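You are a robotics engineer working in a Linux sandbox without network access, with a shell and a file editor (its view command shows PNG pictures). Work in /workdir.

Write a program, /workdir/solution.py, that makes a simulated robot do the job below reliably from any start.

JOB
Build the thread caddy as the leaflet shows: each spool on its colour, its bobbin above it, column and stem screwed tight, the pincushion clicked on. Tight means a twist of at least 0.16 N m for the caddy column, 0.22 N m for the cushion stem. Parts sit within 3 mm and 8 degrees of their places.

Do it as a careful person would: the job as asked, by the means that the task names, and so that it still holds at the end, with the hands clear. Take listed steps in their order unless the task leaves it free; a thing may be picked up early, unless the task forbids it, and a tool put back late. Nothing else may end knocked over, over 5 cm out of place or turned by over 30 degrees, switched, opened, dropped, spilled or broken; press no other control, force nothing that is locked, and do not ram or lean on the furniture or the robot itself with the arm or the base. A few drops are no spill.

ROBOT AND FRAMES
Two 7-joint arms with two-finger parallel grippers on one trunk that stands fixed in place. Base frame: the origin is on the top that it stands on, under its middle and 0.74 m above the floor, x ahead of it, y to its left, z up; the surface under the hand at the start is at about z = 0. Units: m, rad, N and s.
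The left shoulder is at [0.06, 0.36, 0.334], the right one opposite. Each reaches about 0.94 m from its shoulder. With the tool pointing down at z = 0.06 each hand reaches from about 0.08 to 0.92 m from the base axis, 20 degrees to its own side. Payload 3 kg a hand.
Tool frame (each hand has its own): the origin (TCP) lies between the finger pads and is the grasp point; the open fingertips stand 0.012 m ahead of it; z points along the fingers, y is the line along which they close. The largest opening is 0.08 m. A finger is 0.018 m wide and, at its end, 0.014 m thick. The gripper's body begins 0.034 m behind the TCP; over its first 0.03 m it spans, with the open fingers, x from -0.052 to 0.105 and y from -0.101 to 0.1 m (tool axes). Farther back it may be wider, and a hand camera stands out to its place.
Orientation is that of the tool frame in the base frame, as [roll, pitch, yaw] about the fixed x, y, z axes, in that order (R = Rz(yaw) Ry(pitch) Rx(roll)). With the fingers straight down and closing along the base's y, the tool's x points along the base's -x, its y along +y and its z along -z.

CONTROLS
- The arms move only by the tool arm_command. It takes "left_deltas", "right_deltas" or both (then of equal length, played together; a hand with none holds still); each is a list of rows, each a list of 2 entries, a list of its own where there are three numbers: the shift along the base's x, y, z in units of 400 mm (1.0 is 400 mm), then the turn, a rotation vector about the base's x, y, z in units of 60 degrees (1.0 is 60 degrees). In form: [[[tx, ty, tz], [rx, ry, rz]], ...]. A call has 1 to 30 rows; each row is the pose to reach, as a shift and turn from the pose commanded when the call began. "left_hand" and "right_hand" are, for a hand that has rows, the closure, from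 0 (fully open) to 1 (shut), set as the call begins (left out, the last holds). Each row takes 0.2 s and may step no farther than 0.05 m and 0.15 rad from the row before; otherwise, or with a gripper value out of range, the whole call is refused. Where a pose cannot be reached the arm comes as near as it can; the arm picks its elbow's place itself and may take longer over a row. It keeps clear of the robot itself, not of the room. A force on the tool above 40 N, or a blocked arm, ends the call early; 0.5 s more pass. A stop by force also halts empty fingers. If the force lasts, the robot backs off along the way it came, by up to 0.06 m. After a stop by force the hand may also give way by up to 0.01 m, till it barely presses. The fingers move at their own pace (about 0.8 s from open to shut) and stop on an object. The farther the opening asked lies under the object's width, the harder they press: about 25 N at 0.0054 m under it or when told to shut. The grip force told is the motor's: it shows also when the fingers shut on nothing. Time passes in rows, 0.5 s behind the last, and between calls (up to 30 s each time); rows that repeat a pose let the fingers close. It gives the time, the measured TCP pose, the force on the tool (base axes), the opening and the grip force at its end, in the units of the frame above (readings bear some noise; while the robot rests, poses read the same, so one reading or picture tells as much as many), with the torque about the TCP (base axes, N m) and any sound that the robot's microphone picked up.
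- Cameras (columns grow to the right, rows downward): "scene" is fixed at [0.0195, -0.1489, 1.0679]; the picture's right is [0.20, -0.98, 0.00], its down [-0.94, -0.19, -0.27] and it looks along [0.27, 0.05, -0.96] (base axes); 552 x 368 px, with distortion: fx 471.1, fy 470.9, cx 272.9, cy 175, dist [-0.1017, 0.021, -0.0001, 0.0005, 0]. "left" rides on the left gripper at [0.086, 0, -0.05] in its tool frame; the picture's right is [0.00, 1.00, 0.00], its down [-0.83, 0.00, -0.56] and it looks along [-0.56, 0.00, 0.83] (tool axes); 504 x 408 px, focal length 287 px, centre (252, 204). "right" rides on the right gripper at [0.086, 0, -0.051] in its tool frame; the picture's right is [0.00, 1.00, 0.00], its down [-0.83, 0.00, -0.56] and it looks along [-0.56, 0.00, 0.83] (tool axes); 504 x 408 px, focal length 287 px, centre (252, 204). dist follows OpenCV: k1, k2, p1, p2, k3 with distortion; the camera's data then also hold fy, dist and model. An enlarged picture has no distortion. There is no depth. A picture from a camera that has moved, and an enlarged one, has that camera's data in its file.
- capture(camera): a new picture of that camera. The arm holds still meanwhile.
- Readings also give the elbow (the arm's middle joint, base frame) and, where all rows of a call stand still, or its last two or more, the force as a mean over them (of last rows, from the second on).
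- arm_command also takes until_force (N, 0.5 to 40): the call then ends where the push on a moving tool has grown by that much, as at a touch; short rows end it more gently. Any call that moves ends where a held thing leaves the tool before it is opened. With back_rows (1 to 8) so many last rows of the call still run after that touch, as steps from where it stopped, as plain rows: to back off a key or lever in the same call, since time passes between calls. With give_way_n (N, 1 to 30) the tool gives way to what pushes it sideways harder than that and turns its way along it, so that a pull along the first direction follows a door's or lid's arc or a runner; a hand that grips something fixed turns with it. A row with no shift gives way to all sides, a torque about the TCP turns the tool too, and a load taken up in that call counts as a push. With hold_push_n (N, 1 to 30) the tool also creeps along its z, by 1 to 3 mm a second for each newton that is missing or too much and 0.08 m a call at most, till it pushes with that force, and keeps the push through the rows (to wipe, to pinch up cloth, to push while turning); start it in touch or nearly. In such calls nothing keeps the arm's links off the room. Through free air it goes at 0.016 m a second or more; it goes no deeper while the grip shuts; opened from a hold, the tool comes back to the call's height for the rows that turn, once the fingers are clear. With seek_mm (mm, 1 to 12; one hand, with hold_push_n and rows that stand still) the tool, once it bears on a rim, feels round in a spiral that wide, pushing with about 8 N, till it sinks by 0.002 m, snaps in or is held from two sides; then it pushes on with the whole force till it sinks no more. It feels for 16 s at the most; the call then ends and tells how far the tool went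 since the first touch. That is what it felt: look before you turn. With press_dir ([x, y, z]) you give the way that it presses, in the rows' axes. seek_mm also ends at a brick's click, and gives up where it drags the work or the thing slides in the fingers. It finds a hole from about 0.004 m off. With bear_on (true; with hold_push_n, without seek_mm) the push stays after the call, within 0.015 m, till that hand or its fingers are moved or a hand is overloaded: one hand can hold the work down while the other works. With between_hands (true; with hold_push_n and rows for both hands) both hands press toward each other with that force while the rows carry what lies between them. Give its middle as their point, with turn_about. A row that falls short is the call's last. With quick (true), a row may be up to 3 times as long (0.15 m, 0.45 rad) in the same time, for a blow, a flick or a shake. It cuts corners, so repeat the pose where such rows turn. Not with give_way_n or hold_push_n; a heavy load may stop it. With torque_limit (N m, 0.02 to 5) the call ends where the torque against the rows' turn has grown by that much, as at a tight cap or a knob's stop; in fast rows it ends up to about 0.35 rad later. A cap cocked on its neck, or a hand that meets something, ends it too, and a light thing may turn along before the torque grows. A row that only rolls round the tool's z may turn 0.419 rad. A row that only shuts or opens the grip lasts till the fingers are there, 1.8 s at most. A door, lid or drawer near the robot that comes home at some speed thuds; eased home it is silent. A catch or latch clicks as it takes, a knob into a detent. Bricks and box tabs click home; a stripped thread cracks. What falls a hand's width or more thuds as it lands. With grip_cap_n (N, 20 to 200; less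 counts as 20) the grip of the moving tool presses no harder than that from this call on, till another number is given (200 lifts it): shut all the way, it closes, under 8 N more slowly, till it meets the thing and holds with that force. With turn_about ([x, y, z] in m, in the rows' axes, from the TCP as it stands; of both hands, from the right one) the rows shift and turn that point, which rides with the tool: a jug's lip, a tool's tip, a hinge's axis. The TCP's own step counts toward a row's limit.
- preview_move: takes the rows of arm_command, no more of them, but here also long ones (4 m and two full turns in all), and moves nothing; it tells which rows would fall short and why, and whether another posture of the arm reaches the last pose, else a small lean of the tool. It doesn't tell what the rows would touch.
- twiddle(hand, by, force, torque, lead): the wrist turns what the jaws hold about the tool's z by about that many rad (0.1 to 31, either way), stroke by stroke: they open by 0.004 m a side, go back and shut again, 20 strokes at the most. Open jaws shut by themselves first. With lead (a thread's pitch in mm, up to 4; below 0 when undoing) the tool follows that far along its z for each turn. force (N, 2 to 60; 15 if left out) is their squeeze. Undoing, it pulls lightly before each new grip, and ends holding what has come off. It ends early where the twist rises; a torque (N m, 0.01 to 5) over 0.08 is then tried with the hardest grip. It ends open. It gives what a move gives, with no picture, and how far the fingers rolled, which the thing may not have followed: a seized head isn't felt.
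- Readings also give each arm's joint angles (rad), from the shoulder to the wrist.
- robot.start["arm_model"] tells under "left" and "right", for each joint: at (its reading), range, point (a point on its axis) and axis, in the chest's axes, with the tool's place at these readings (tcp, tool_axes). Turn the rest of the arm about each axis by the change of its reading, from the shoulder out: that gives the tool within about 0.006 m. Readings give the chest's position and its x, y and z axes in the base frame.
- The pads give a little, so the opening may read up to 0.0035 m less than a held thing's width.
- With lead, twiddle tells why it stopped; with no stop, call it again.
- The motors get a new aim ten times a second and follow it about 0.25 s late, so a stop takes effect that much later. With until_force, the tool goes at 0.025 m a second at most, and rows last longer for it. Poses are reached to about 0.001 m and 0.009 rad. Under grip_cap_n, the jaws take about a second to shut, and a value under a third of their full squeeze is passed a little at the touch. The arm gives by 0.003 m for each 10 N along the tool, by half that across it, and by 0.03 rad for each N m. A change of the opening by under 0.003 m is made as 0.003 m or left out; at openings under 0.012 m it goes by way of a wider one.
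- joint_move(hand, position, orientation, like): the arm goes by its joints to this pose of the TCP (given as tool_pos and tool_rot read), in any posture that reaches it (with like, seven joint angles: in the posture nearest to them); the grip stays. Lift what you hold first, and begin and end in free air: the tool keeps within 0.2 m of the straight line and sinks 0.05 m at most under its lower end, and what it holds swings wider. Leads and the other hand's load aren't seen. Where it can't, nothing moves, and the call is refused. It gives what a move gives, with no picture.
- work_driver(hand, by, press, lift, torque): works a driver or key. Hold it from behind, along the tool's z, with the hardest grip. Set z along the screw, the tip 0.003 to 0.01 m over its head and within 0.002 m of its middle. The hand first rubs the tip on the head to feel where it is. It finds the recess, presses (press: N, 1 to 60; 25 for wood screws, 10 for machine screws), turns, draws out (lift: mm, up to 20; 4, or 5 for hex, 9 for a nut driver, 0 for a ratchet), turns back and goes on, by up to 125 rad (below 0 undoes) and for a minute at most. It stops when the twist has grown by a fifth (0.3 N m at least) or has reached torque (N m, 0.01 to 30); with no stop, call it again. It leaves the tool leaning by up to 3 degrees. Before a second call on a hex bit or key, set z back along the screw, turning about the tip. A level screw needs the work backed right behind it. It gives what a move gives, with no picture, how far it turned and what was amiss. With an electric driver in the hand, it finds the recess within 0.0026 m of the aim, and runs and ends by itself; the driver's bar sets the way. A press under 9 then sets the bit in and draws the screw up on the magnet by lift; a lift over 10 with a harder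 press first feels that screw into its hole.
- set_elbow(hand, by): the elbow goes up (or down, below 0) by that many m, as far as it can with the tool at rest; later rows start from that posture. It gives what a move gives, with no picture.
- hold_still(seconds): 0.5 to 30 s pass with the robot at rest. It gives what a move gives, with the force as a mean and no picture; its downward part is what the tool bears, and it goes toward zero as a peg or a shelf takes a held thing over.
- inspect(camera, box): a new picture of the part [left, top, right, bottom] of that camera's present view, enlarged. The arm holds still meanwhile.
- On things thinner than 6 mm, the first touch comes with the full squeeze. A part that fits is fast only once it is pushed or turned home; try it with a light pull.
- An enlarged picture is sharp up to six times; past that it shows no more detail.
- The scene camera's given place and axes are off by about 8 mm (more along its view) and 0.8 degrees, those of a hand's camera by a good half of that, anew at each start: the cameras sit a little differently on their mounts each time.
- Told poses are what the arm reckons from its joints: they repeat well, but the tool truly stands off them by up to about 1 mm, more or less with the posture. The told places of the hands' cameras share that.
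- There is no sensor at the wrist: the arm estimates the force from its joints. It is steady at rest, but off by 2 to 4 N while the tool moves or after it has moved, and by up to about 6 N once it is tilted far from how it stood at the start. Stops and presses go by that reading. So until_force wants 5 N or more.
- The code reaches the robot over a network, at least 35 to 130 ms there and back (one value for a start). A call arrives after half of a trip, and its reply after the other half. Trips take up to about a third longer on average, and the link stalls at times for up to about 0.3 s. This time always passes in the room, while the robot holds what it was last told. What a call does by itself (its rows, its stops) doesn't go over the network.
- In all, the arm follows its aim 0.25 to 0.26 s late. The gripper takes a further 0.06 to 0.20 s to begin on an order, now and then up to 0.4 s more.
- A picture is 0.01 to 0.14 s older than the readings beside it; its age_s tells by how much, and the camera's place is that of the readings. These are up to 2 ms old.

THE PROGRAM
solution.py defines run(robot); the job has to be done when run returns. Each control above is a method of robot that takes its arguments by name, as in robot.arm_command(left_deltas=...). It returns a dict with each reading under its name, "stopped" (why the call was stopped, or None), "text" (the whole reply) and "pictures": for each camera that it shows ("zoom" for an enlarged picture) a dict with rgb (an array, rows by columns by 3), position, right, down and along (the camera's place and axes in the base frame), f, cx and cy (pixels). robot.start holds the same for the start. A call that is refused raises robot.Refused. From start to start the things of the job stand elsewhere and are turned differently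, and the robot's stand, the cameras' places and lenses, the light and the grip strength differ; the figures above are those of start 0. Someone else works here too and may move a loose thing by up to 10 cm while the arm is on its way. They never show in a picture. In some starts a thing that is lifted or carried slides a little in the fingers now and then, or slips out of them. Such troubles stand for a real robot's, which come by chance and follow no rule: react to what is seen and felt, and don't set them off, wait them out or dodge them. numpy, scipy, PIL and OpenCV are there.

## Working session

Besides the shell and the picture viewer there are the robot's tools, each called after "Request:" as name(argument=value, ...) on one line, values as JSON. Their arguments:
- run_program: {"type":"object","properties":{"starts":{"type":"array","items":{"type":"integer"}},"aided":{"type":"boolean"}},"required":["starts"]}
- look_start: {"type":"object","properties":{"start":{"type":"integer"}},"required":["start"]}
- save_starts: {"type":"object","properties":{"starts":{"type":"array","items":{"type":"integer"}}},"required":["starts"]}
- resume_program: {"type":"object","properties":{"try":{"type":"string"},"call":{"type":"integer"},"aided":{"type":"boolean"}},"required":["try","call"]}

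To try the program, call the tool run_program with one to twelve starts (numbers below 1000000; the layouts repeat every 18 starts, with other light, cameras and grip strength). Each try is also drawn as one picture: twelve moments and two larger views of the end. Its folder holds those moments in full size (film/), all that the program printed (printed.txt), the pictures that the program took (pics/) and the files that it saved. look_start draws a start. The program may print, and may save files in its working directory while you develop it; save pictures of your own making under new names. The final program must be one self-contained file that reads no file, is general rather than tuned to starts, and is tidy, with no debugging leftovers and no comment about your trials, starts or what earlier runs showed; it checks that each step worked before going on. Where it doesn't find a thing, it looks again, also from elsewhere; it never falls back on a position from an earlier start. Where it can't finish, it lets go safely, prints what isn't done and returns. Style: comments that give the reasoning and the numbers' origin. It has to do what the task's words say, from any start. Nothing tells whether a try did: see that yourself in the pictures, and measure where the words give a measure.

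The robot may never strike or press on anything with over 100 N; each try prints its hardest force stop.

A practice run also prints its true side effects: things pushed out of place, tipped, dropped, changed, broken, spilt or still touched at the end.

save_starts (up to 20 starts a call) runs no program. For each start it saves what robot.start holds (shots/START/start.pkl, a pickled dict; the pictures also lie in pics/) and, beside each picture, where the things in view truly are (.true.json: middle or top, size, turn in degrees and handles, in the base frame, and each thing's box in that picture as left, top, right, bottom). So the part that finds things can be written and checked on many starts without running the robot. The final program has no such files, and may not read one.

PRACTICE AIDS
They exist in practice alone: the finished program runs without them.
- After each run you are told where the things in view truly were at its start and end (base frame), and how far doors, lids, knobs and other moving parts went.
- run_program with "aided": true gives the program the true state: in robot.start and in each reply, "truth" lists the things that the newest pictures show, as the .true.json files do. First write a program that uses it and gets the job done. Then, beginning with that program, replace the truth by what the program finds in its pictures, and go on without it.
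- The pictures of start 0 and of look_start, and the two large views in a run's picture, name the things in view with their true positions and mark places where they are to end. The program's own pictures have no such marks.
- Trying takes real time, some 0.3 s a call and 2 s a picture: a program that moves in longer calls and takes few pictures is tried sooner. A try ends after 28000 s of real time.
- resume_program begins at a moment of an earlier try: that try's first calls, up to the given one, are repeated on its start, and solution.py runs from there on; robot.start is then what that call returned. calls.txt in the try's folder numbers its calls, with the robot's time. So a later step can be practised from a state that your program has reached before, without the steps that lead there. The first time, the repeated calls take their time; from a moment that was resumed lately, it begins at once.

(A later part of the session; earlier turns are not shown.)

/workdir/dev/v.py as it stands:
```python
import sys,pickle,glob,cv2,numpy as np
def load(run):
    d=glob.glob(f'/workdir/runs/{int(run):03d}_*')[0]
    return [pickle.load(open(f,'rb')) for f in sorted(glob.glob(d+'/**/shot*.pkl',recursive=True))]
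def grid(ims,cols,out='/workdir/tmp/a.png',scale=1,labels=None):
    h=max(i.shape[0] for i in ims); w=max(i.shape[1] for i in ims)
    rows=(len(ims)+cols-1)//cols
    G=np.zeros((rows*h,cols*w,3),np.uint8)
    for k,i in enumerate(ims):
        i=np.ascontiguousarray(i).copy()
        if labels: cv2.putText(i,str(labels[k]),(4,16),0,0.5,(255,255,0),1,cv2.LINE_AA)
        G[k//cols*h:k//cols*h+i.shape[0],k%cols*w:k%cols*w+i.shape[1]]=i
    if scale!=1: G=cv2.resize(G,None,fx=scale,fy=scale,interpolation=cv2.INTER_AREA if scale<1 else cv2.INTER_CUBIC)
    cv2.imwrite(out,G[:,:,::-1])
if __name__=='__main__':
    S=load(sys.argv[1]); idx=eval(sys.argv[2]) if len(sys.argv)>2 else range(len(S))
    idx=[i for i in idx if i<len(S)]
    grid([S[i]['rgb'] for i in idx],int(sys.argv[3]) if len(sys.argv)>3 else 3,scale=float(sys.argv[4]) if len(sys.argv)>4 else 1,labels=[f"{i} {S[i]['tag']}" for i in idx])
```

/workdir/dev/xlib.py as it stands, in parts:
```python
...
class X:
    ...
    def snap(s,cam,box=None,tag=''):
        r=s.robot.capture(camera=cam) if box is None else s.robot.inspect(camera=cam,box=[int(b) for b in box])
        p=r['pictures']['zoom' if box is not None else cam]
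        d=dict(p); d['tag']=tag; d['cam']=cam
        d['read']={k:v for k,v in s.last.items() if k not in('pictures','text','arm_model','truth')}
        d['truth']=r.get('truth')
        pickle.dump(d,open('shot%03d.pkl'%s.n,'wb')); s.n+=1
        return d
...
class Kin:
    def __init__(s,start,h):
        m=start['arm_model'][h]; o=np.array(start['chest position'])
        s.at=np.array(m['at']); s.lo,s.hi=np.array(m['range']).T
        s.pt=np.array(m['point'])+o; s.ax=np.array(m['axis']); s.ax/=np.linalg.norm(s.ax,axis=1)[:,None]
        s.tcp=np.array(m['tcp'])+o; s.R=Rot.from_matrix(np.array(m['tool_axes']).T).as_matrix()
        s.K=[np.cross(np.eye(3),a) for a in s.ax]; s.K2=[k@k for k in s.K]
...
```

View /workdir/tmp/a.png

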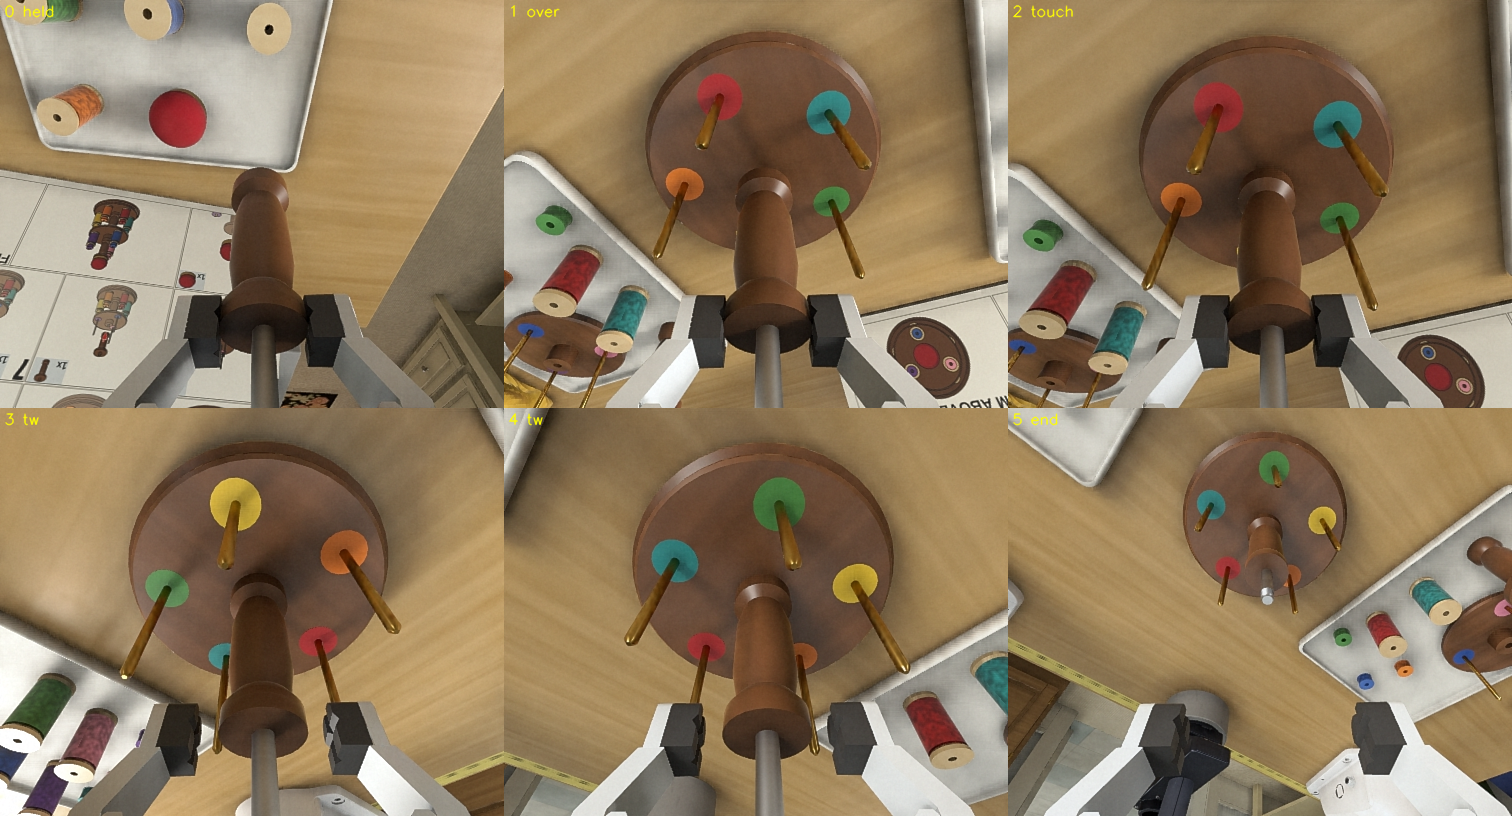

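```bash
cd /workdir/dev
cat > k0.py <<'EOF'
import numpy as np,pickle,json,time
from scipy.spatial.transform import Rotation as Rot
def spin(axis,angle):
    K=np.cross(np.eye(3),axis); a=np.asarray(angle,float)[...,None,None]
    return np.eye(3)+np.sin(a)*K+(1-np.cos(a))*(K@K)
def mv(R,v): return (R@np.asarray(v)[...,None])[...,0]
def tr(R): return np.swapaxes(R,-1,-2)
def dot(a,b): return (a*b).sum(-1)
def angle_about(axis,a,b):
    return np.arctan2(dot(np.cross(a,b),axis),dot(a,b)-dot(a,axis)*dot(b,axis))
def two_turns(k1,k2,a,b,sign):
    """spin(k1,t1) spin(k2,t2) a = b"""
    c=k1@k2; n=np.cross(k1,k2)
    u=(dot(b,k1)-c*dot(a,k2))/(1-c*c); v=(dot(a,k2)-c*dot(b,k1))/(1-c*c)
    w=np.sqrt((dot(a,a)-u*u-v*v-2*u*v*c)/(n@n))*sign
    m=u[...,None]*k1+v[...,None]*k2+w[...,None]*n
    return angle_about(k1,m,b),angle_about(k2,a,m)
class Chain:
    def __init__(s,start,h):
        m=start['arm_model'][h]; o=np.array(start['chest position'])
        s.at=np.array(m['at']); s.lo,s.hi=np.array(m['range']).T
        s.pt=np.array(m['point'])+o; s.ax=np.array(m['axis']); s.ax/=np.linalg.norm(s.ax,axis=1)[:,None]
        s.tcp=np.array(m['tcp'])+o; s.R=Rot.from_matrix(np.array(m['tool_axes']).T).as_matrix()
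    def fk(s,q):
        R=np.eye(3); t=np.zeros(3); P=[]
        for i in range(7):
            P.append(mv(R,s.pt[i])+t+np.zeros(q.shape[:-1]+(3,)))
            R=R@spin(s.ax[i],q[...,i]-s.at[i]); t=P[-1]-mv(R,s.pt[i])
        return mv(R,s.tcp)+t,R@s.R,np.stack(P,-2)
    def ik(s,p,R,n=72):
        q7,s1,s2=[g.ravel() for g in np.meshgrid(np.linspace(s.lo[6],s.hi[6],n),[1,-1],[1,-1])]
        S,E,W,F=s.pt[[1,3,5,6]]; k=s.ax
        R7=R@s.R.T; R6=R7@spin(k[6],s.at[6]-q7)
        wrist=p+R7@(F-s.tcp)+mv(R6,W-F)
        a,b=S-E,W-E
        with np.errstate(invalid='ignore'):
            now=angle_about(k[3],a,b)
            d4=np.sign(now)*np.arccos((a@a+b@b-dot(wrist-S,wrist-S))/(2*np.linalg.norm(a)*np.linalg.norm(b)))-now
            R4=spin(k[3],d4)
            d5,d6=two_turns(k[4],k[5],mv(tr(R6),S-wrist),E-W+mv(tr(R4),a),s1)
            R3=R6@tr(R4@spin(k[4],d5)@spin(k[5],d6))
            d1,d2=two_turns(k[0],k[1],k[2],mv(R3,k[2]),s2)
            d3=angle_about(k[2],k[3],mv(tr(spin(k[0],d1)@spin(k[1],d2))@R3,k[3]))
        q=np.c_[d1,d2,d3,d4,d5,d6,q7-s.at[6]]+s.at
        mid=(s.lo+s.hi)/2; q=(q-mid+np.pi)%(2*np.pi)-np.pi+mid
        return q[np.all((q>=s.lo)&(q<=s.hi),1)]
def down(yaw=0.0,pitch=0.0):
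    return (Rot.from_euler('z',yaw)*Rot.from_euler('y',-pitch)*Rot.from_euler('xyz',[np.pi,0,np.pi])).as_matrix()
if __name__=='__main__':
    st=pickle.load(open('../shots/3/start.pkl','rb'))
    np.set_printoptions(precision=2,suppress=True,linewidth=150)
    for h in ('left','right'):
        K=Chain(st,h); p=np.array([.4,0,.1]); t=time.time(); q=K.ik(p,down(.3,.2)); print(time.time()-t,len(q),np.abs(K.fk(q)[0]-p).max(),np.abs(K.fk(q)[1]-down(.3,.2)).max())
    K=Chain(st,'left')
    for z in (0.02,0.06,0.12,0.2,0.28):
      for d in (0.13,0.16,0.19,0.22,0.25,0.28,0.31,0.76,0.79):
        p=np.array([0.06+d,0.36,z]); q=np.vstack([K.ik(p,down(y),200) for y in (0,np.pi)])
        if not len(q): print(z,d,None); continue
        m=np.minimum(q-K.lo,K.hi-q)[:,1:6].min(1); P=K.fk(q)[2]
        ok=m>0.07
        if not ok.any(): print(z,d,'m',m.max()); continue
        i=np.argmax(P[:,3,2]-9*~ok); print(z,d,q[i],'elbow',P[i,3],'wrist',P[i,5],'best margin %.2f'%m.max())
EOF
python3 k0.py; python3 -c "
import pickle
print([(i,c,p['f'],'dist' in p,p['rgb'].shape[:2]) for i in range(0,18,2) for c,p in pickle.load(open(f'../shots/{i}/start.pkl','rb'))['pictures'].items() if c!='scene'])"
```

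```text
0.001767873764038086 41 4.350850984563559e-05 1.6023495852310003e-15
0.0012671947479248047 53 9.44785058964448e-05 1.8041124150158794e-15
0.02 0.13 m 0.06579316301426985
0.02 0.16 [ 0.72  0.28 -0.29  2.96  2.41  0.12  1.16] elbow [0.2  0.27 0.62] wrist [0.26 0.28 0.23] best margin 0.14
0.02 0.19 [ 0.71  0.29 -0.29  2.92  2.21  0.1   1.36] elbow [0.2  0.27 0.61] wrist [0.27 0.27 0.23] best margin 0.22
0.02 0.22 [ 0.62  0.3  -0.22  2.88  2.01  0.07  1.53] elbow [0.21 0.28 0.61] wrist [0.28 0.27 0.23] best margin 0.30
0.02 0.25 [ 0.5   0.3  -0.13  2.85  1.78  0.04  1.73] elbow [0.22 0.29 0.61] wrist [0.3  0.27 0.23] best margin 0.38
0.02 0.28 [ 0.12  0.28 -0.31  2.97 -0.73 -0.13  0.55] elbow [0.23 0.37 0.62] wrist [0.27 0.41 0.23] best margin 0.36
0.02 0.31 [-0.    0.27 -0.    2.93 -0.02 -0.07 -3.13] elbow [0.23 0.36 0.62] wrist [0.28 0.36 0.23] best margin 0.30
0.02 0.76 [-0.02  1.11  0.02  1.13 -0.03  0.9  -3.13] elbow [0.38 0.36 0.4 ] wrist [0.73 0.36 0.23] best margin 0.62
0.02 0.79 [-0.02  1.29  0.03  0.79 -0.04  1.06 -3.13] elbow [0.39 0.36 0.34] wrist [0.76 0.36 0.23] best margin 0.44
0.06 0.13 m 0.027990073884211597
0.06 0.16 [-2.8  -0.1   2.51  2.97 -2.54 -0.11 -0.89] elbow [0.17 0.37 0.64] wrist [0.28 0.43 0.27] best margin 0.11
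0.06 0.19 [-2.48 -0.16  2.12  2.97 -2.13 -0.17  1.79] elbow [0.18 0.36 0.64] wrist [0.27 0.45 0.27] best margin 0.19
0.06 0.22 [ 2.49 -0.25 -2.2   2.85  2.18 -0.24  1.21] elbow [0.2  0.38 0.63] wrist [0.31 0.28 0.27] best margin 0.27
0.06 0.25 [ 2.69 -0.28 -2.5   2.69  2.48 -0.28  0.81] elbow [0.22 0.38 0.62] wrist [0.37 0.3  0.27] best margin 0.30
0.06 0.28 [ 1.71 -0.2  -2.03  2.97 -1.12  0.2   0.78] elbow [0.15 0.45 0.64] wrist [0.28 0.42 0.27] best margin 0.26
0.06 0.31 [-2.64 -0.09  2.75  2.97  0.36  0.1  -0.25] elbow [0.17 0.34 0.64] wrist [0.28 0.34 0.27] best margin 0.21
0.06 0.76 [-0.02  1.03  0.02  1.18 -0.03  0.94 -3.13] elbow [0.37 0.36 0.43] wrist [0.73 0.36 0.27] best margin 0.70
0.06 0.79 [-0.02  1.19  0.03  0.87 -0.03  1.08 -3.13] elbow [0.38 0.36 0.37] wrist [0.76 0.36 0.27] best margin 0.54
0.12 0.13 m 0.0014796771953706767
0.12 0.16 [ 0.83 -0.2  -0.67  2.95  2.79 -0.37 -2.64] elbow [0.1  0.39 0.66] wrist [0.3  0.32 0.33] best margin 0.08
0.12 0.19 [ 1.15 -0.15 -1.01  2.86  2.79 -0.39 -2.67] elbow [0.12 0.39 0.65] wrist [0.33 0.32 0.33] best margin 0.17
0.12 0.22 [-1.62 -0.14  1.5   2.76 -2.79 -0.41 -3.59] elbow [0.14 0.33 0.65] wrist [0.36 0.4  0.33] best margin 0.15
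0.12 0.25 [-2.06 -0.16  1.95  2.67 -2.79 -0.44 -0.43] elbow [0.17 0.33 0.64] wrist [0.39 0.4  0.33] best margin 0.13
0.12 0.28 [ 2.34 -0.2  -2.24  2.57  2.79 -0.47  0.41] elbow [0.19 0.4  0.63] wrist [0.42 0.33 0.33] best margin 0.10
0.12 0.31 [-0.84 -0.34  1.05  2.97  0.72  0.45 -0.48] elbow [0.07 0.26 0.65] wrist [0.29 0.32 0.33] best margin 0.16
0.12 0.76 [-0.02  0.92  0.03  1.2  -0.03  1.02 -3.13] elbow [0.36 0.36 0.46] wrist [0.73 0.36 0.33] best margin 0.80
0.12 0.79 [-0.02  1.08  0.03  0.91 -0.03  1.15 -3.13] elbow [0.38 0.36 0.41] wrist [0.76 0.36 0.33] best margin 0.65
0.2 0.13 None
0.2 0.16 None
0.2 0.19 None
0.2 0.22 None
0.2 0.25 m 0.018300147156372404
0.2 0.28 [ 0.92 -1.17 -1.12  2.97 -1.07  1.25  0.75] elbow [-0.05  0.63  0.49] wrist [0.28 0.42 0.41] best margin 0.11
0.2 0.31 [ 0.26 -0.55 -0.32  2.97 -0.25  0.72  0.18] elbow [-0.03  0.41  0.64] wrist [0.28 0.38 0.41] best margin 0.19
0.2 0.76 [-0.02  0.82  0.03  1.17 -0.03  1.15 -3.13] elbow [0.35 0.36 0.49] wrist [0.73 0.36 0.41] best margin 0.91
0.2 0.79 [-0.02  1.    0.04  0.86 -0.03  1.28 -3.13] elbow [0.37 0.36 0.44] wrist [0.76 0.36 0.41] best margin 0.73
0.28 0.13 None
0.28 0.16 None
0.28 0.19 None
0.28 0.22 m 0.06006017223958793
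0.28 0.25 [ 0.63 -1.18 -0.64  2.97 -0.61  1.32  0.52] elbow [-0.13  0.56  0.51] wrist [0.23 0.4  0.49] best margin 0.13
0.28 0.28 [ 0.01 -0.85 -0.01  2.94 -0.01  1.06  0.01] elbow [-0.12  0.36  0.6 ] wrist [0.25 0.36 0.49] best margin 0.20
0.28 0.31 [ 0.01 -0.72 -0.01  2.86 -0.01  1.    0.01] elbow [-0.09  0.36  0.63] wrist [0.28 0.36 0.49] best margin 0.28
0.28 0.76 [-0.02  0.77  0.04  1.05 -0.03  1.32 -3.13] elbow [0.34 0.36 0.5 ] wrist [0.73 0.36 0.49] best margin 0.95
0.28 0.79 [-0.02  1.04  0.06  0.58 -0.05  1.52 -3.13] elbow [0.37 0.36 0.42] wrist [0.76 0.36 0.49] best margin 0.47
[(0, 'right', 287.0, False, (408, 504)), (0, 'left', 287.0, False, (408, 504)), (2, 'right', 287.0, False, (408, 504)), (2, 'left', 287.0, False, (408, 504)), (4, 'right', 287.0, False, (408, 504)), (4, 'left', 287.0, False, (408, 504)), (6, 'right', 287.0, False, (408, 504)), (6, 'left', 287.0, False, (408, 504)), (8, 'right', 287.0, False, (408, 504)), (8, 'left', 287.0, False, (408, 504)), (10, 'right', 287.0, False, (408, 504)), (10, 'left', 287.0, False, (408, 504)), (12, 'right', 287.0, False, (408, 504)), (12, 'left', 287.0, False, (408, 504)), (14, 'right', 287.0, False, (408, 504)), (14, 'left', 287.0, False, (408, 504)), (16, 'right', 287.0, False, (408, 504)), (16, 'left', 287.0, False, (408, 504))]
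```

```bash
mkdir -p /workdir/src; cd /workdir/src; cat > 00_head.py <<'EOF'
"""Builds the thread caddy in the leaflet's order: column, five spools, their
bobbins, tier, stem, three spools, their bobbins, pincushion.

All parts are turned shapes, so one tool measures them all: the edges of a
part's model are fitted to an enlarged picture of a hand camera. A held part and
the pin that it goes on are measured by the same camera from the same place, so
the errors of the camera's mount and of the arm's reckoning cancel.
"""
import itertools

import cv2
import numpy as np
from scipy.optimize import least_squares, linear_sum_assignment
from scipy.spatial.transform import Rotation

MM = 0.001
X, Y, Z = np.eye(3)
HANDS = ("left", "right")


# ---------------------------------------------------------------- geometry

def spin(axis, angle):
    """Rotation matrix about a unit axis; one for each angle if given many."""
    k = np.cross(np.eye(3), axis)
    a = np.asarray(angle, float)[..., None, None]
    return np.eye(3) + np.sin(a) * k + (1 - np.cos(a)) * (k @ k)


def turn(vector):
    return Rotation.from_rotvec(vector).as_matrix()


def rotvec(matrix):
    return Rotation.from_matrix(matrix).as_rotvec()


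def apply(matrix, vector):
    return (matrix @ np.asarray(vector)[..., None])[..., 0]


def flip(matrix):
    return np.swapaxes(matrix, -1, -2)


def dot(a, b):
    return (a * b).sum(-1)


def norm(v):
    return np.linalg.norm(v, axis=-1)


def unit(v):
    return v / np.maximum(norm(v), 1e-12)[..., None]


def wrap(angle):
    return (angle + np.pi) % (2 * np.pi) - np.pi


def bearing(v):
    return np.arctan2(v[1], v[0])


def toward(angle):
    return np.array([np.cos(angle), np.sin(angle), 0.0])


def at_height(point, z):
    return np.array([point[0], point[1], z])


def shortest_turn(a, b):
    """The least rotation that takes unit vector a to unit vector b."""
    axis = np.cross(a, b)
    if norm(axis) < 1e-9:
        axis = np.cross(a, X if abs(a[0]) < 0.9 else Y)
    return spin(unit(axis), np.arccos(np.clip(a @ b, -1, 1)))


class Pose:
    """A place p and axes R (columns); a * b is b as seen from a's parent frame."""

    def __init__(self, p, R=None):
        self.p = np.array(p, float)
        self.R = np.eye(3) if R is None else np.array(R, float)

    def __mul__(self, other):
        return Pose(self.p + self.R @ other.p, self.R @ other.R)

    def __call__(self, points):
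        return np.asarray(points) @ self.R.T + self.p

    def inverse(self):
        return Pose(-self.R.T @ self.p, self.R.T)

    def local(self, points):
        return (np.asarray(points) - self.p) @ self.R

    def shifted(self, by):
        return Pose(self.p + by, self.R)

    def nudged(self, six):
        """Shifted and turned about its own origin, in the parent's axes."""
        return Pose(self.p + six[:3], turn(six[3:]) @ self.R)

    @property
    def axis(self):
        return self.R[:, 2]

    @property
    def lean(self):
        return np.arccos(np.clip(self.R[2, 2], -1, 1))


def hand_axes(heading, pitch=0.0):
    """Fingers down, the hand camera facing the heading; a positive pitch tips
    the fingers that way too, which lowers the camera."""
    return spin(Z, heading) @ spin(Y, np.pi - pitch)


EOF
cat > 10_shapes.py <<'EOF'
# ---------------------------------------------------------------- the parts

class Solid:
    """A turned piece. The profile is (radius, height) in mm from the bottom up;
    rings are its sharp edges and colour borders; `at` is its axis in the part."""

    def __init__(self, profile, rings=(), at=(0, 0, 0)):
        self.r, self.h = np.array(profile, float).T * MM
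        self.rings = np.array(rings, float).reshape(-1, 2) * MM
        self.at = np.array(at, float)

    def edges(self, eye, step):
        """Points and tangents of its rings and of its outline as seen from eye."""
        eye = eye - self.at
        points, tangents = [np.zeros((0, 3))], [np.zeros((0, 3))]
        for r, h in self.rings:
            a = np.linspace(0, 2 * np.pi, max(12, int(2 * np.pi * r / step)), endpoint=False)
            points.append(np.c_[r * np.cos(a), r * np.sin(a), h + 0 * a])
            tangents.append(np.c_[-np.sin(a), np.cos(a), 0 * a])
        for r0, h0, r1, h1 in zip(self.r, self.h, self.r[1:], self.h[1:]):
            if h1 - h0 < 2 * MM:
                continue
            # A cone's outline lies where its normal is square to the line of sight.
            cosine = (r0 + (r1 - r0) / (h1 - h0) * (eye[2] - h0)) / max(norm(eye[:2]), 1e-6)
            if abs(cosine) < 1:
                n = max(1, int(np.hypot(h1 - h0, r1 - r0) / step))
                for a in bearing(eye) + np.arccos(cosine) * np.array([-1, 1]):
                    line = (r1 - r0) * toward(a) + (h1 - h0) * Z
                    points.append(r0 * toward(a) + h0 * Z + np.outer((np.arange(n) + 0.5) / n, line))
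                    tangents.append(np.tile(unit(line), (n, 1)))
        return np.vstack(points) + self.at, np.vstack(tangents)

    def hides(self, points, eye, grow):
        """Which points it covers from eye. A line of sight can enter it only
        next to a profile height or where it passes closest to the axis."""
        points = points - self.at
        ray = eye - self.at - points
        rise = np.where(np.abs(ray[:, 2:]) < 1e-6, 1e-6, ray[:, 2:])
        levels = np.r_[self.h - 0.2 * MM, self.h + 0.2 * MM]
        closest = -dot(points[:, :2], ray[:, :2]) / np.maximum(dot(ray[:, :2], ray[:, :2]), 1e-12)
        t = np.clip(np.c_[(levels - points[:, 2:]) / rise, closest], 0, 1)
        q = points[:, None] + t[..., None] * ray[:, None]
        inside = norm(q[..., :2]) < np.interp(q[..., 2], self.h, self.r) + grow
        return np.any(inside & (q[..., 2] > self.h[0] + 0.1 * MM) & (q[..., 2] < self.h[-1] - 0.1 * MM), 1)


def peg(at):
    return Solid([(2.5, 0), (2.5, 66), (1.3, 68)], [(12.5, 0)], at)


def peg_circle(colours, radius, z):
    """The pegs go round anticlockwise in this order, the first at the part's -x."""
    return {c: radius * toward(np.pi + 2 * np.pi * i / len(colours)) + z * Z for i, c in enumerate(colours)}


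# Sizes were measured by triangulation with calibrated hand cameras. The order
# of the colours is the leaflet's, and so is blue above red.
BASE_TOP, COLUMN_TOP, TIER_TOP, HUB_TOP, CAP_TOP = 0.022, 0.088, 0.010, 0.026, 0.078
PEG_LENGTH, SPOOL_LENGTH = 0.068, 0.050
LOWER = peg_circle(("red", "orange", "yellow", "green", "teal"), 0.053, BASE_TOP)
UPPER = peg_circle(("blue", "purple", "pink"), 0.045, TIER_TOP)
COLOURS = (*LOWER, *UPPER)

SHAPES = {
    "spool": [Solid([(14.5, 0), (14.5, 3), (14, 3), (14, 47), (14.5, 47), (14.5, 50)],
                    [(3, 0), (14.5, 0), (14, 3), (14.5, 47), (14.5, 50), (3, 50)])],
    "bobbin": [Solid([(10.5, 0), (10.5, 12)], [(3, 0), (10.5, 0), (10.5, 12), (3, 12)])],
    "column": [Solid([(15.5, 0), (15.5, 9), (11.7, 16), (13.4, 30), (13.4, 52), (11.7, 74), (15.2, 80),
                      (15.2, 88), (3.9, 88), (3.9, 120), (2.6, 122)],
                     [(15.5, 0), (15.2, 80), (15.2, 88), (3.9, 88), (2.6, 122)])],
    "stem": [Solid([(14, 0), (14, 9), (10.5, 15), (12.3, 26), (12.3, 55), (10.7, 63), (24, 72), (24, 78),
                    (6, 78), (6, 84), (4.2, 86)], [(14, 0), (24, 72), (24, 78), (6, 78), (4.2, 86)])],
    "cushion": [Solid([(23, 0), (23, 8), (22, 8), (24, 13), (24.5, 19), (22, 26), (15, 31.5), (1, 34)],
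                      [(23, 0), (23, 8)])],
    "tier": [Solid([(64, 0), (64, 8), (62, 10), (14, 10), (14, 26)], [(64, 0), (64, 8), (14, 26), (4.25, 26)]),
             *map(peg, UPPER.values())],
    "base": [Solid([(78.5, 0), (78.5, 10), (75.5, 13), (75.5, 20), (74, 22), (4, 22), (4, 30), (2.8, 31)],
                   [(2.8, 31)]), *map(peg, LOWER.values())],
}


class Part:
    def __init__(self, kind, colour=None):
        self.kind, self.colour = kind, colour
        self.name = f"{colour} {kind}" if colour else kind
        self.solids = SHAPES[kind]
        self.radius, self.length = self.solids[0].r.max(), self.solids[0].h[-1]
        self.pose = None  # middle of its underside, z along its axis; None while not found
        self.fitted = False

    def hides(self, points, eye, pose, grow):
        points, eye = pose.local(points), pose.local(eye)
        return np.any([s.hides(points, eye, grow) for s in self.solids], 0)

    def edges(self, pose, eye, step):
        """Its visible edge points and their tangents, in its own axes."""
        points, tangents = map(np.vstack, zip(*[s.edges(pose.local(eye), step) for s in self.solids]))
        seen = ~self.hides(pose(points), eye, pose, -0.15 * MM)
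        return points[seen], tangents[seen]


def finger_boxes(gap):
    """The two fingers as boxes (low and high corner) in tool axes: pad, then the wider shank."""
    boxes = []
    for y0, y1, z0, z1, x in ((0, 0.015, -0.008, 0.012, 0.009), (0.008, 0.027, -0.04, -0.007, 0.011)):
        for side in (-1, 1):
            low, high = sorted((side * (gap / 2 + y0), side * (gap / 2 + y1)))
            boxes.append(((-x, low, z0), (x, high, z1)))
    return np.array(boxes)


EOF
cat > 20_view.py <<'EOF'
# ---------------------------------------------------------------- measuring in pictures

class View:
    """A picture with the camera's pose, corrected by the hand's calibrated mount."""

    def __init__(self, picture, hand, tool, gap, mount):
        self.rgb, self.hand, self.tool, self.gap = picture["rgb"], hand, tool, gap
        self.f = picture["f"]
        self.centre = np.array([picture["cx"], picture["cy"]]) - 0.5  # pixel i is centred on i + 0.5
        self.size = np.array(self.rgb.shape[1::-1])
        axes = Rotation.from_matrix(np.c_[picture["right"], picture["down"], picture["along"]]).as_matrix()
        self.told = Pose(picture["position"], axes)
        self.set_mount(mount)
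        # On a log scale an edge is as strong in shade as in the light.
        self.log = cv2.GaussianBlur(np.log(self.rgb.astype(np.float32) + 25), (0, 0), 1.0)
        self._field = None

    def set_mount(self, mount):
        self.camera = self.told * Pose(mount[:3], turn(mount[3:]))
        self.eye = self.camera.p

    def project(self, points):
        q = self.camera.local(points)
        return self.centre + self.f * q[..., :2] / np.maximum(q[..., 2:], 1e-3)

    def ray(self, pixel):
        q = (np.asarray(pixel, float) - self.centre) / self.f
        return unit(np.concatenate([q, np.ones_like(q[..., :1])], -1) @ self.camera.R.T)

    def on_level(self, pixel, z):
        ray = self.ray(pixel)
        return self.eye + ray * (z - self.eye[2]) / np.minimum(ray[..., 2:], -1e-3)

    def pixel_size(self, points):
        return np.maximum(self.camera.local(points)[..., 2], 1e-3) / self.f

    def shows(self, points, others=()):
        """Which points lie in the picture and are covered by neither a finger nor one of the others."""
        pixel = self.project(points)
        seen = np.all((pixel > 4) & (pixel < self.size - 5), -1) & (self.camera.local(points)[..., 2] > 0.02)
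        eye = self.tool.local(self.eye)
        ray = self.tool.local(points) - eye + 1e-9
        for low, high in finger_boxes(self.gap):
            a, b = (low - 1.5 * MM - eye) / ray, (high + 1.5 * MM - eye) / ray
            enter, leave = np.minimum(a, b).max(-1), np.maximum(a, b).min(-1)
            seen &= (enter > leave) | (enter > 1)
        for other in others:
            seen[seen] = ~other.hides(points[seen], self.eye, other.pose, 0.8 * MM)
        return seen

    def colours(self, points):
        return sample(self.rgb, self.project(points)).astype(float)

    @property
    def field(self):
        if self._field is None:
            self._field = edge_field(self.log)
        return self._field


def sample(image, pixels):
    """Bilinear samples at an array of pixel places (column, row) of any shape."""
    flat = np.asarray(pixels, np.float32).reshape(-1, 2)
    rows = np.resize(flat, (len(flat) // 512 + 1, 512, 2))
    out = cv2.remap(image, rows, None, cv2.INTER_LINEAR, borderMode=cv2.BORDER_REPLICATE)
    return out.reshape(-1, *image.shape[2:])[:len(flat)].reshape(*np.shape(pixels)[:-1], *image.shape[2:])


def edge_field(log):
    """Each pixel's edge direction as a doubled angle, of length 1 at a clear edge
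    and 0 on a plain face. Texture averages out in it and contrast does not count."""
    gx, gy = (cv2.Sobel(log, -1, *order, ksize=3, scale=1 / 8) for order in ((1, 0), (0, 1)))
    xx, xy, yy = dot(gx, gx), dot(gx, gy), dot(gy, gy)
    return np.dstack([xx - yy, 2 * xy]) / (xx + yy + 0.025 ** 2)[..., None]


def doubled(normals):
    return np.stack([normals[..., 0] ** 2 - normals[..., 1] ** 2, 2 * normals[..., 0] * normals[..., 1]], -1)


def outline(view, part, pose, others=()):
    """The part's edges that the view shows: points in the part, pixels, normals in the picture."""
    step = max(1.0 * MM, 3 * view.pixel_size(pose.p))
    points, tangents = part.edges(pose, view.eye, step)
    seen = view.shows(pose(points), others)
    points, tangents = points[seen], tangents[seen]
    pixels = view.project(pose(points))
    along = unit(view.project(pose(points + 0.1 * MM * tangents)) - pixels)
    return points, pixels, along[:, ::-1] * [1, -1]


def agreement(view, part, pose, others=()):
    """How well the picture's edges bear out this pose: near 0 by chance, 0.5 to 0.9 if right."""
    _, pixels, normals = outline(view, part, pose, others)
    return dot(sample(view.field, pixels), doubled(normals)).mean() if len(pixels) >= 12 else 0.0


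def slide(view, part, pose, reach, others=()):
    """The pose shifted across the view, by up to reach, to where the edges agree best."""
    points, pixels, normals = outline(view, part, pose, others)
    if len(pixels) < 12:
        return pose
    middle = pose(points.mean(0))
    size = view.pixel_size(middle)
    n = int(min(reach / size, 150)) + 1
    low = np.floor(pixels.min(0)).astype(int)
    cell = np.round(pixels).astype(int) - low
    stencil = np.zeros((*(cell.max(0)[::-1] + 1), 2), np.float32)
    np.add.at(stencil, (cell[:, 1], cell[:, 0]), doubled(normals))
    field = np.pad(view.field, ((n, n + 1), (n, n + 1), (0, 0)))
    field = field[low[1]:low[1] + len(stencil) + 2 * n, low[0]:low[0] + stencil.shape[1] + 2 * n]
    score = cv2.GaussianBlur(cv2.matchTemplate(field, stencil, cv2.TM_CCORR), (0, 0), max(1.0, 0.3 * MM / size))
    best = np.array(np.unravel_index(score.argmax(), score.shape))[::-1] - n
    return pose.shifted(view.camera.R[:, :2] @ best * size)


def match(view, part, pose, window, others=()):
    """For each model point the nearest clear edge along its normal, within the window (m)."""
    points, pixels, normals = outline(view, part, pose, others)
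    if not len(points):
        return points, pixels, normals
    reach = max(2.0, window / view.pixel_size(pose(points.mean(0))))
    offsets = np.arange(-np.ceil(reach) - 1, np.ceil(reach) + 1.1, 0.5)
    across = pixels[:, None] + offsets[:, None] * normals[:, None]
    along = normals[:, None, ::-1] * [1, -1]
    profile = sum(sample(view.log, across + k * along) for k in (-1, 0, 1)) / 3
    slope = norm(profile[:, 2:] - profile[:, :-2])
    before, here, after = slope[:, :-2], slope[:, 1:-1], slope[:, 2:]
    offsets = offsets[2:-2]
    merit = (here >= before) * (here > after) * here / (here + 0.04) * np.exp(-0.7 * (offsets / reach) ** 2)
    row, best = np.arange(len(points)), merit.argmax(1)
    a, b, c = before[row, best], here[row, best], after[row, best]
    found = offsets[best] + 0.25 * (a - c) / np.minimum(a - 2 * b + c, -1e-9)
    good = merit[row, best] > 0.22
    return points[good], (pixels + found[:, None] * normals)[good], normals[good]


def misses(view, pose, matches):
    """Distances (m) between the model's edges and the picture's."""
    points, pixels, normals = matches
    return dot(view.project(pose(points)) - pixels, normals) * view.pixel_size(pose(points))


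def fit(views, part, guess, spread, others=(), prior=None, axes=np.eye(3), window=1.5 * MM):
    """Refines a pose until the model's edges lie on the pictures'. spread gives,
    in the given axes, how far each shift and turn may be expected from prior."""
    prior = prior or guess
    scale = np.kron(np.eye(2), axes) * np.asarray(spread)
    pose = guess
    for width in np.geomspace(window, 0.4 * MM, 5):
        found = [match(v, part, pose, width, others) for v in views]
        count = sum(len(m[0]) for m in found)
        if count < 10:
            break
        for _ in range(3):
            error = np.concatenate([misses(v, pose, m) for v, m in zip(views, found)])
            slopes = np.array([np.concatenate([misses(v, pose.nudged(1e-5 * e), m) for v, m in zip(views, found)])
                               - error for e in np.eye(6)]).T / 1e-5
            # Neighbouring points err alike, so all together count as 30 of 0.1 mm each.
            weight = 30 / count / (0.1 * MM) ** 2 / (1 + (error / (0.3 * width)) ** 2) ** 2
            off = np.r_[pose.p - prior.p, rotvec(pose.R @ prior.R.T)]
            J = slopes @ scale
            normal = J.T @ (weight[:, None] * J) + np.eye(6)
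            pose = prior.nudged(scale @ np.linalg.solve(normal, J.T @ (weight * (slopes @ off - error))))
    return pose


EOF
cd ../dev; cat > t.py <<'EOF'
import glob,sys
exec(''.join(open(f).read() for f in sorted(glob.glob('/workdir/src/[0-8]*.py'))))
from v import *
np.set_printoptions(precision=2,suppress=True,linewidth=170)
CAL3={'right':np.r_[np.array([3,-2.1,7])*MM,np.radians([.64,-.28,-.1])],'left':np.r_[np.array([-2.9,.7,-2.1])*MM,np.radians([-.1,-.17,.35])]}
def mkview(s,mount=None):
    h=s['cam']; r=s['read']
    tool=Pose(r[h+'_tool_pos'],Rotation.from_euler('xyz',r[h+'_tool_rot']).as_matrix())
    return View(s,h,tool,r[h+'_finger_gap'],CAL3[h] if mount is None else mount)
def draw(view,items,others=(),k=1):
    im=cv2.resize(view.rgb,None,fx=k,fy=k,interpolation=cv2.INTER_CUBIC)
    for part,pose,*col in items:
        _,px,_=outline(view,part,pose,[o for o in others if o is not part])
        for p in (px+0.5)*k-0.5: cv2.circle(im,tuple(np.round(p*16).astype(int)),10,col[0] if col else (0,255,255),-1,cv2.LINE_AA,4)
    return im
EOF
cat > t1.py <<'EOF'
from t import *
import time
S5,S7,S8=load(5),load(7),load(8)
Y7=spin(Z,np.radians(-6.7))
cases=[(S5[12],'base',Pose([.298,.0915,0],Y7)),(S5[22],'tier',Pose([.361,-.217,.004],Y7)),(S5[20],'stem',Pose([.411,-.103,.004])),
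 (S7[2],'column',Pose([.476,.413,.004])),(S7[4],'cushion',Pose([.468,.344,.004])),(S7[5],'spool',Pose([.399,.421,.004])),
 (S8[1],'column',Pose([.2984,.0914,.1349-.0907])),(S8[5],'base',Pose([.298,.0915,0],Y7)),(S8[1],'base',Pose([.298,.0915,0],Y7))]
ims=[]
for s,k,g in cases:
    t=time.time(); v=mkview(s); P=Part(k); g1=slide(v,P,g,.008)
    p=fit([v],P,g1,[.01,.01,.003,0,0,.1*(k in('base','tier'))],prior=g)
    print(k,p.p*1000,np.degrees(bearing(p.R[:,0])).round(2),'agree %.2f -> %.2f'%(agreement(v,P,g),agreement(v,P,p)),'%.2fs'%(time.time()-t))
    ims.append(draw(v,[(P,p)]))
grid(ims,3)
EOF
python3 t1.py
```

```text
base [297.33  92.08  -0.15] -6.94 agree 0.88 -> 0.92 0.10s
tier [ 361.39 -218.25    3.4 ] -6.69 agree 0.54 -> 0.90 0.09s
stem [ 411.23 -103.54    4.18] 0.0 agree 0.61 -> 0.63 0.05s
column [476.74 413.34   4.84] 0.0 agree 0.46 -> 0.65 0.05s
cushion [468.53 343.92   6.73] 0.0 agree 0.39 -> 0.64 0.04s
spool [399.15 420.3    4.84] 0.0 agree 0.40 -> 0.73 0.05s
column [299.84  91.19  44.62] 0.0 agree 0.42 -> 0.55 0.04s
base [297.4   92.19   0.42] -7.12 agree 0.77 -> 0.84 0.06s
base [299.63  92.12   0.12] -6.59 agree 0.46 -> 0.70 0.06s
```

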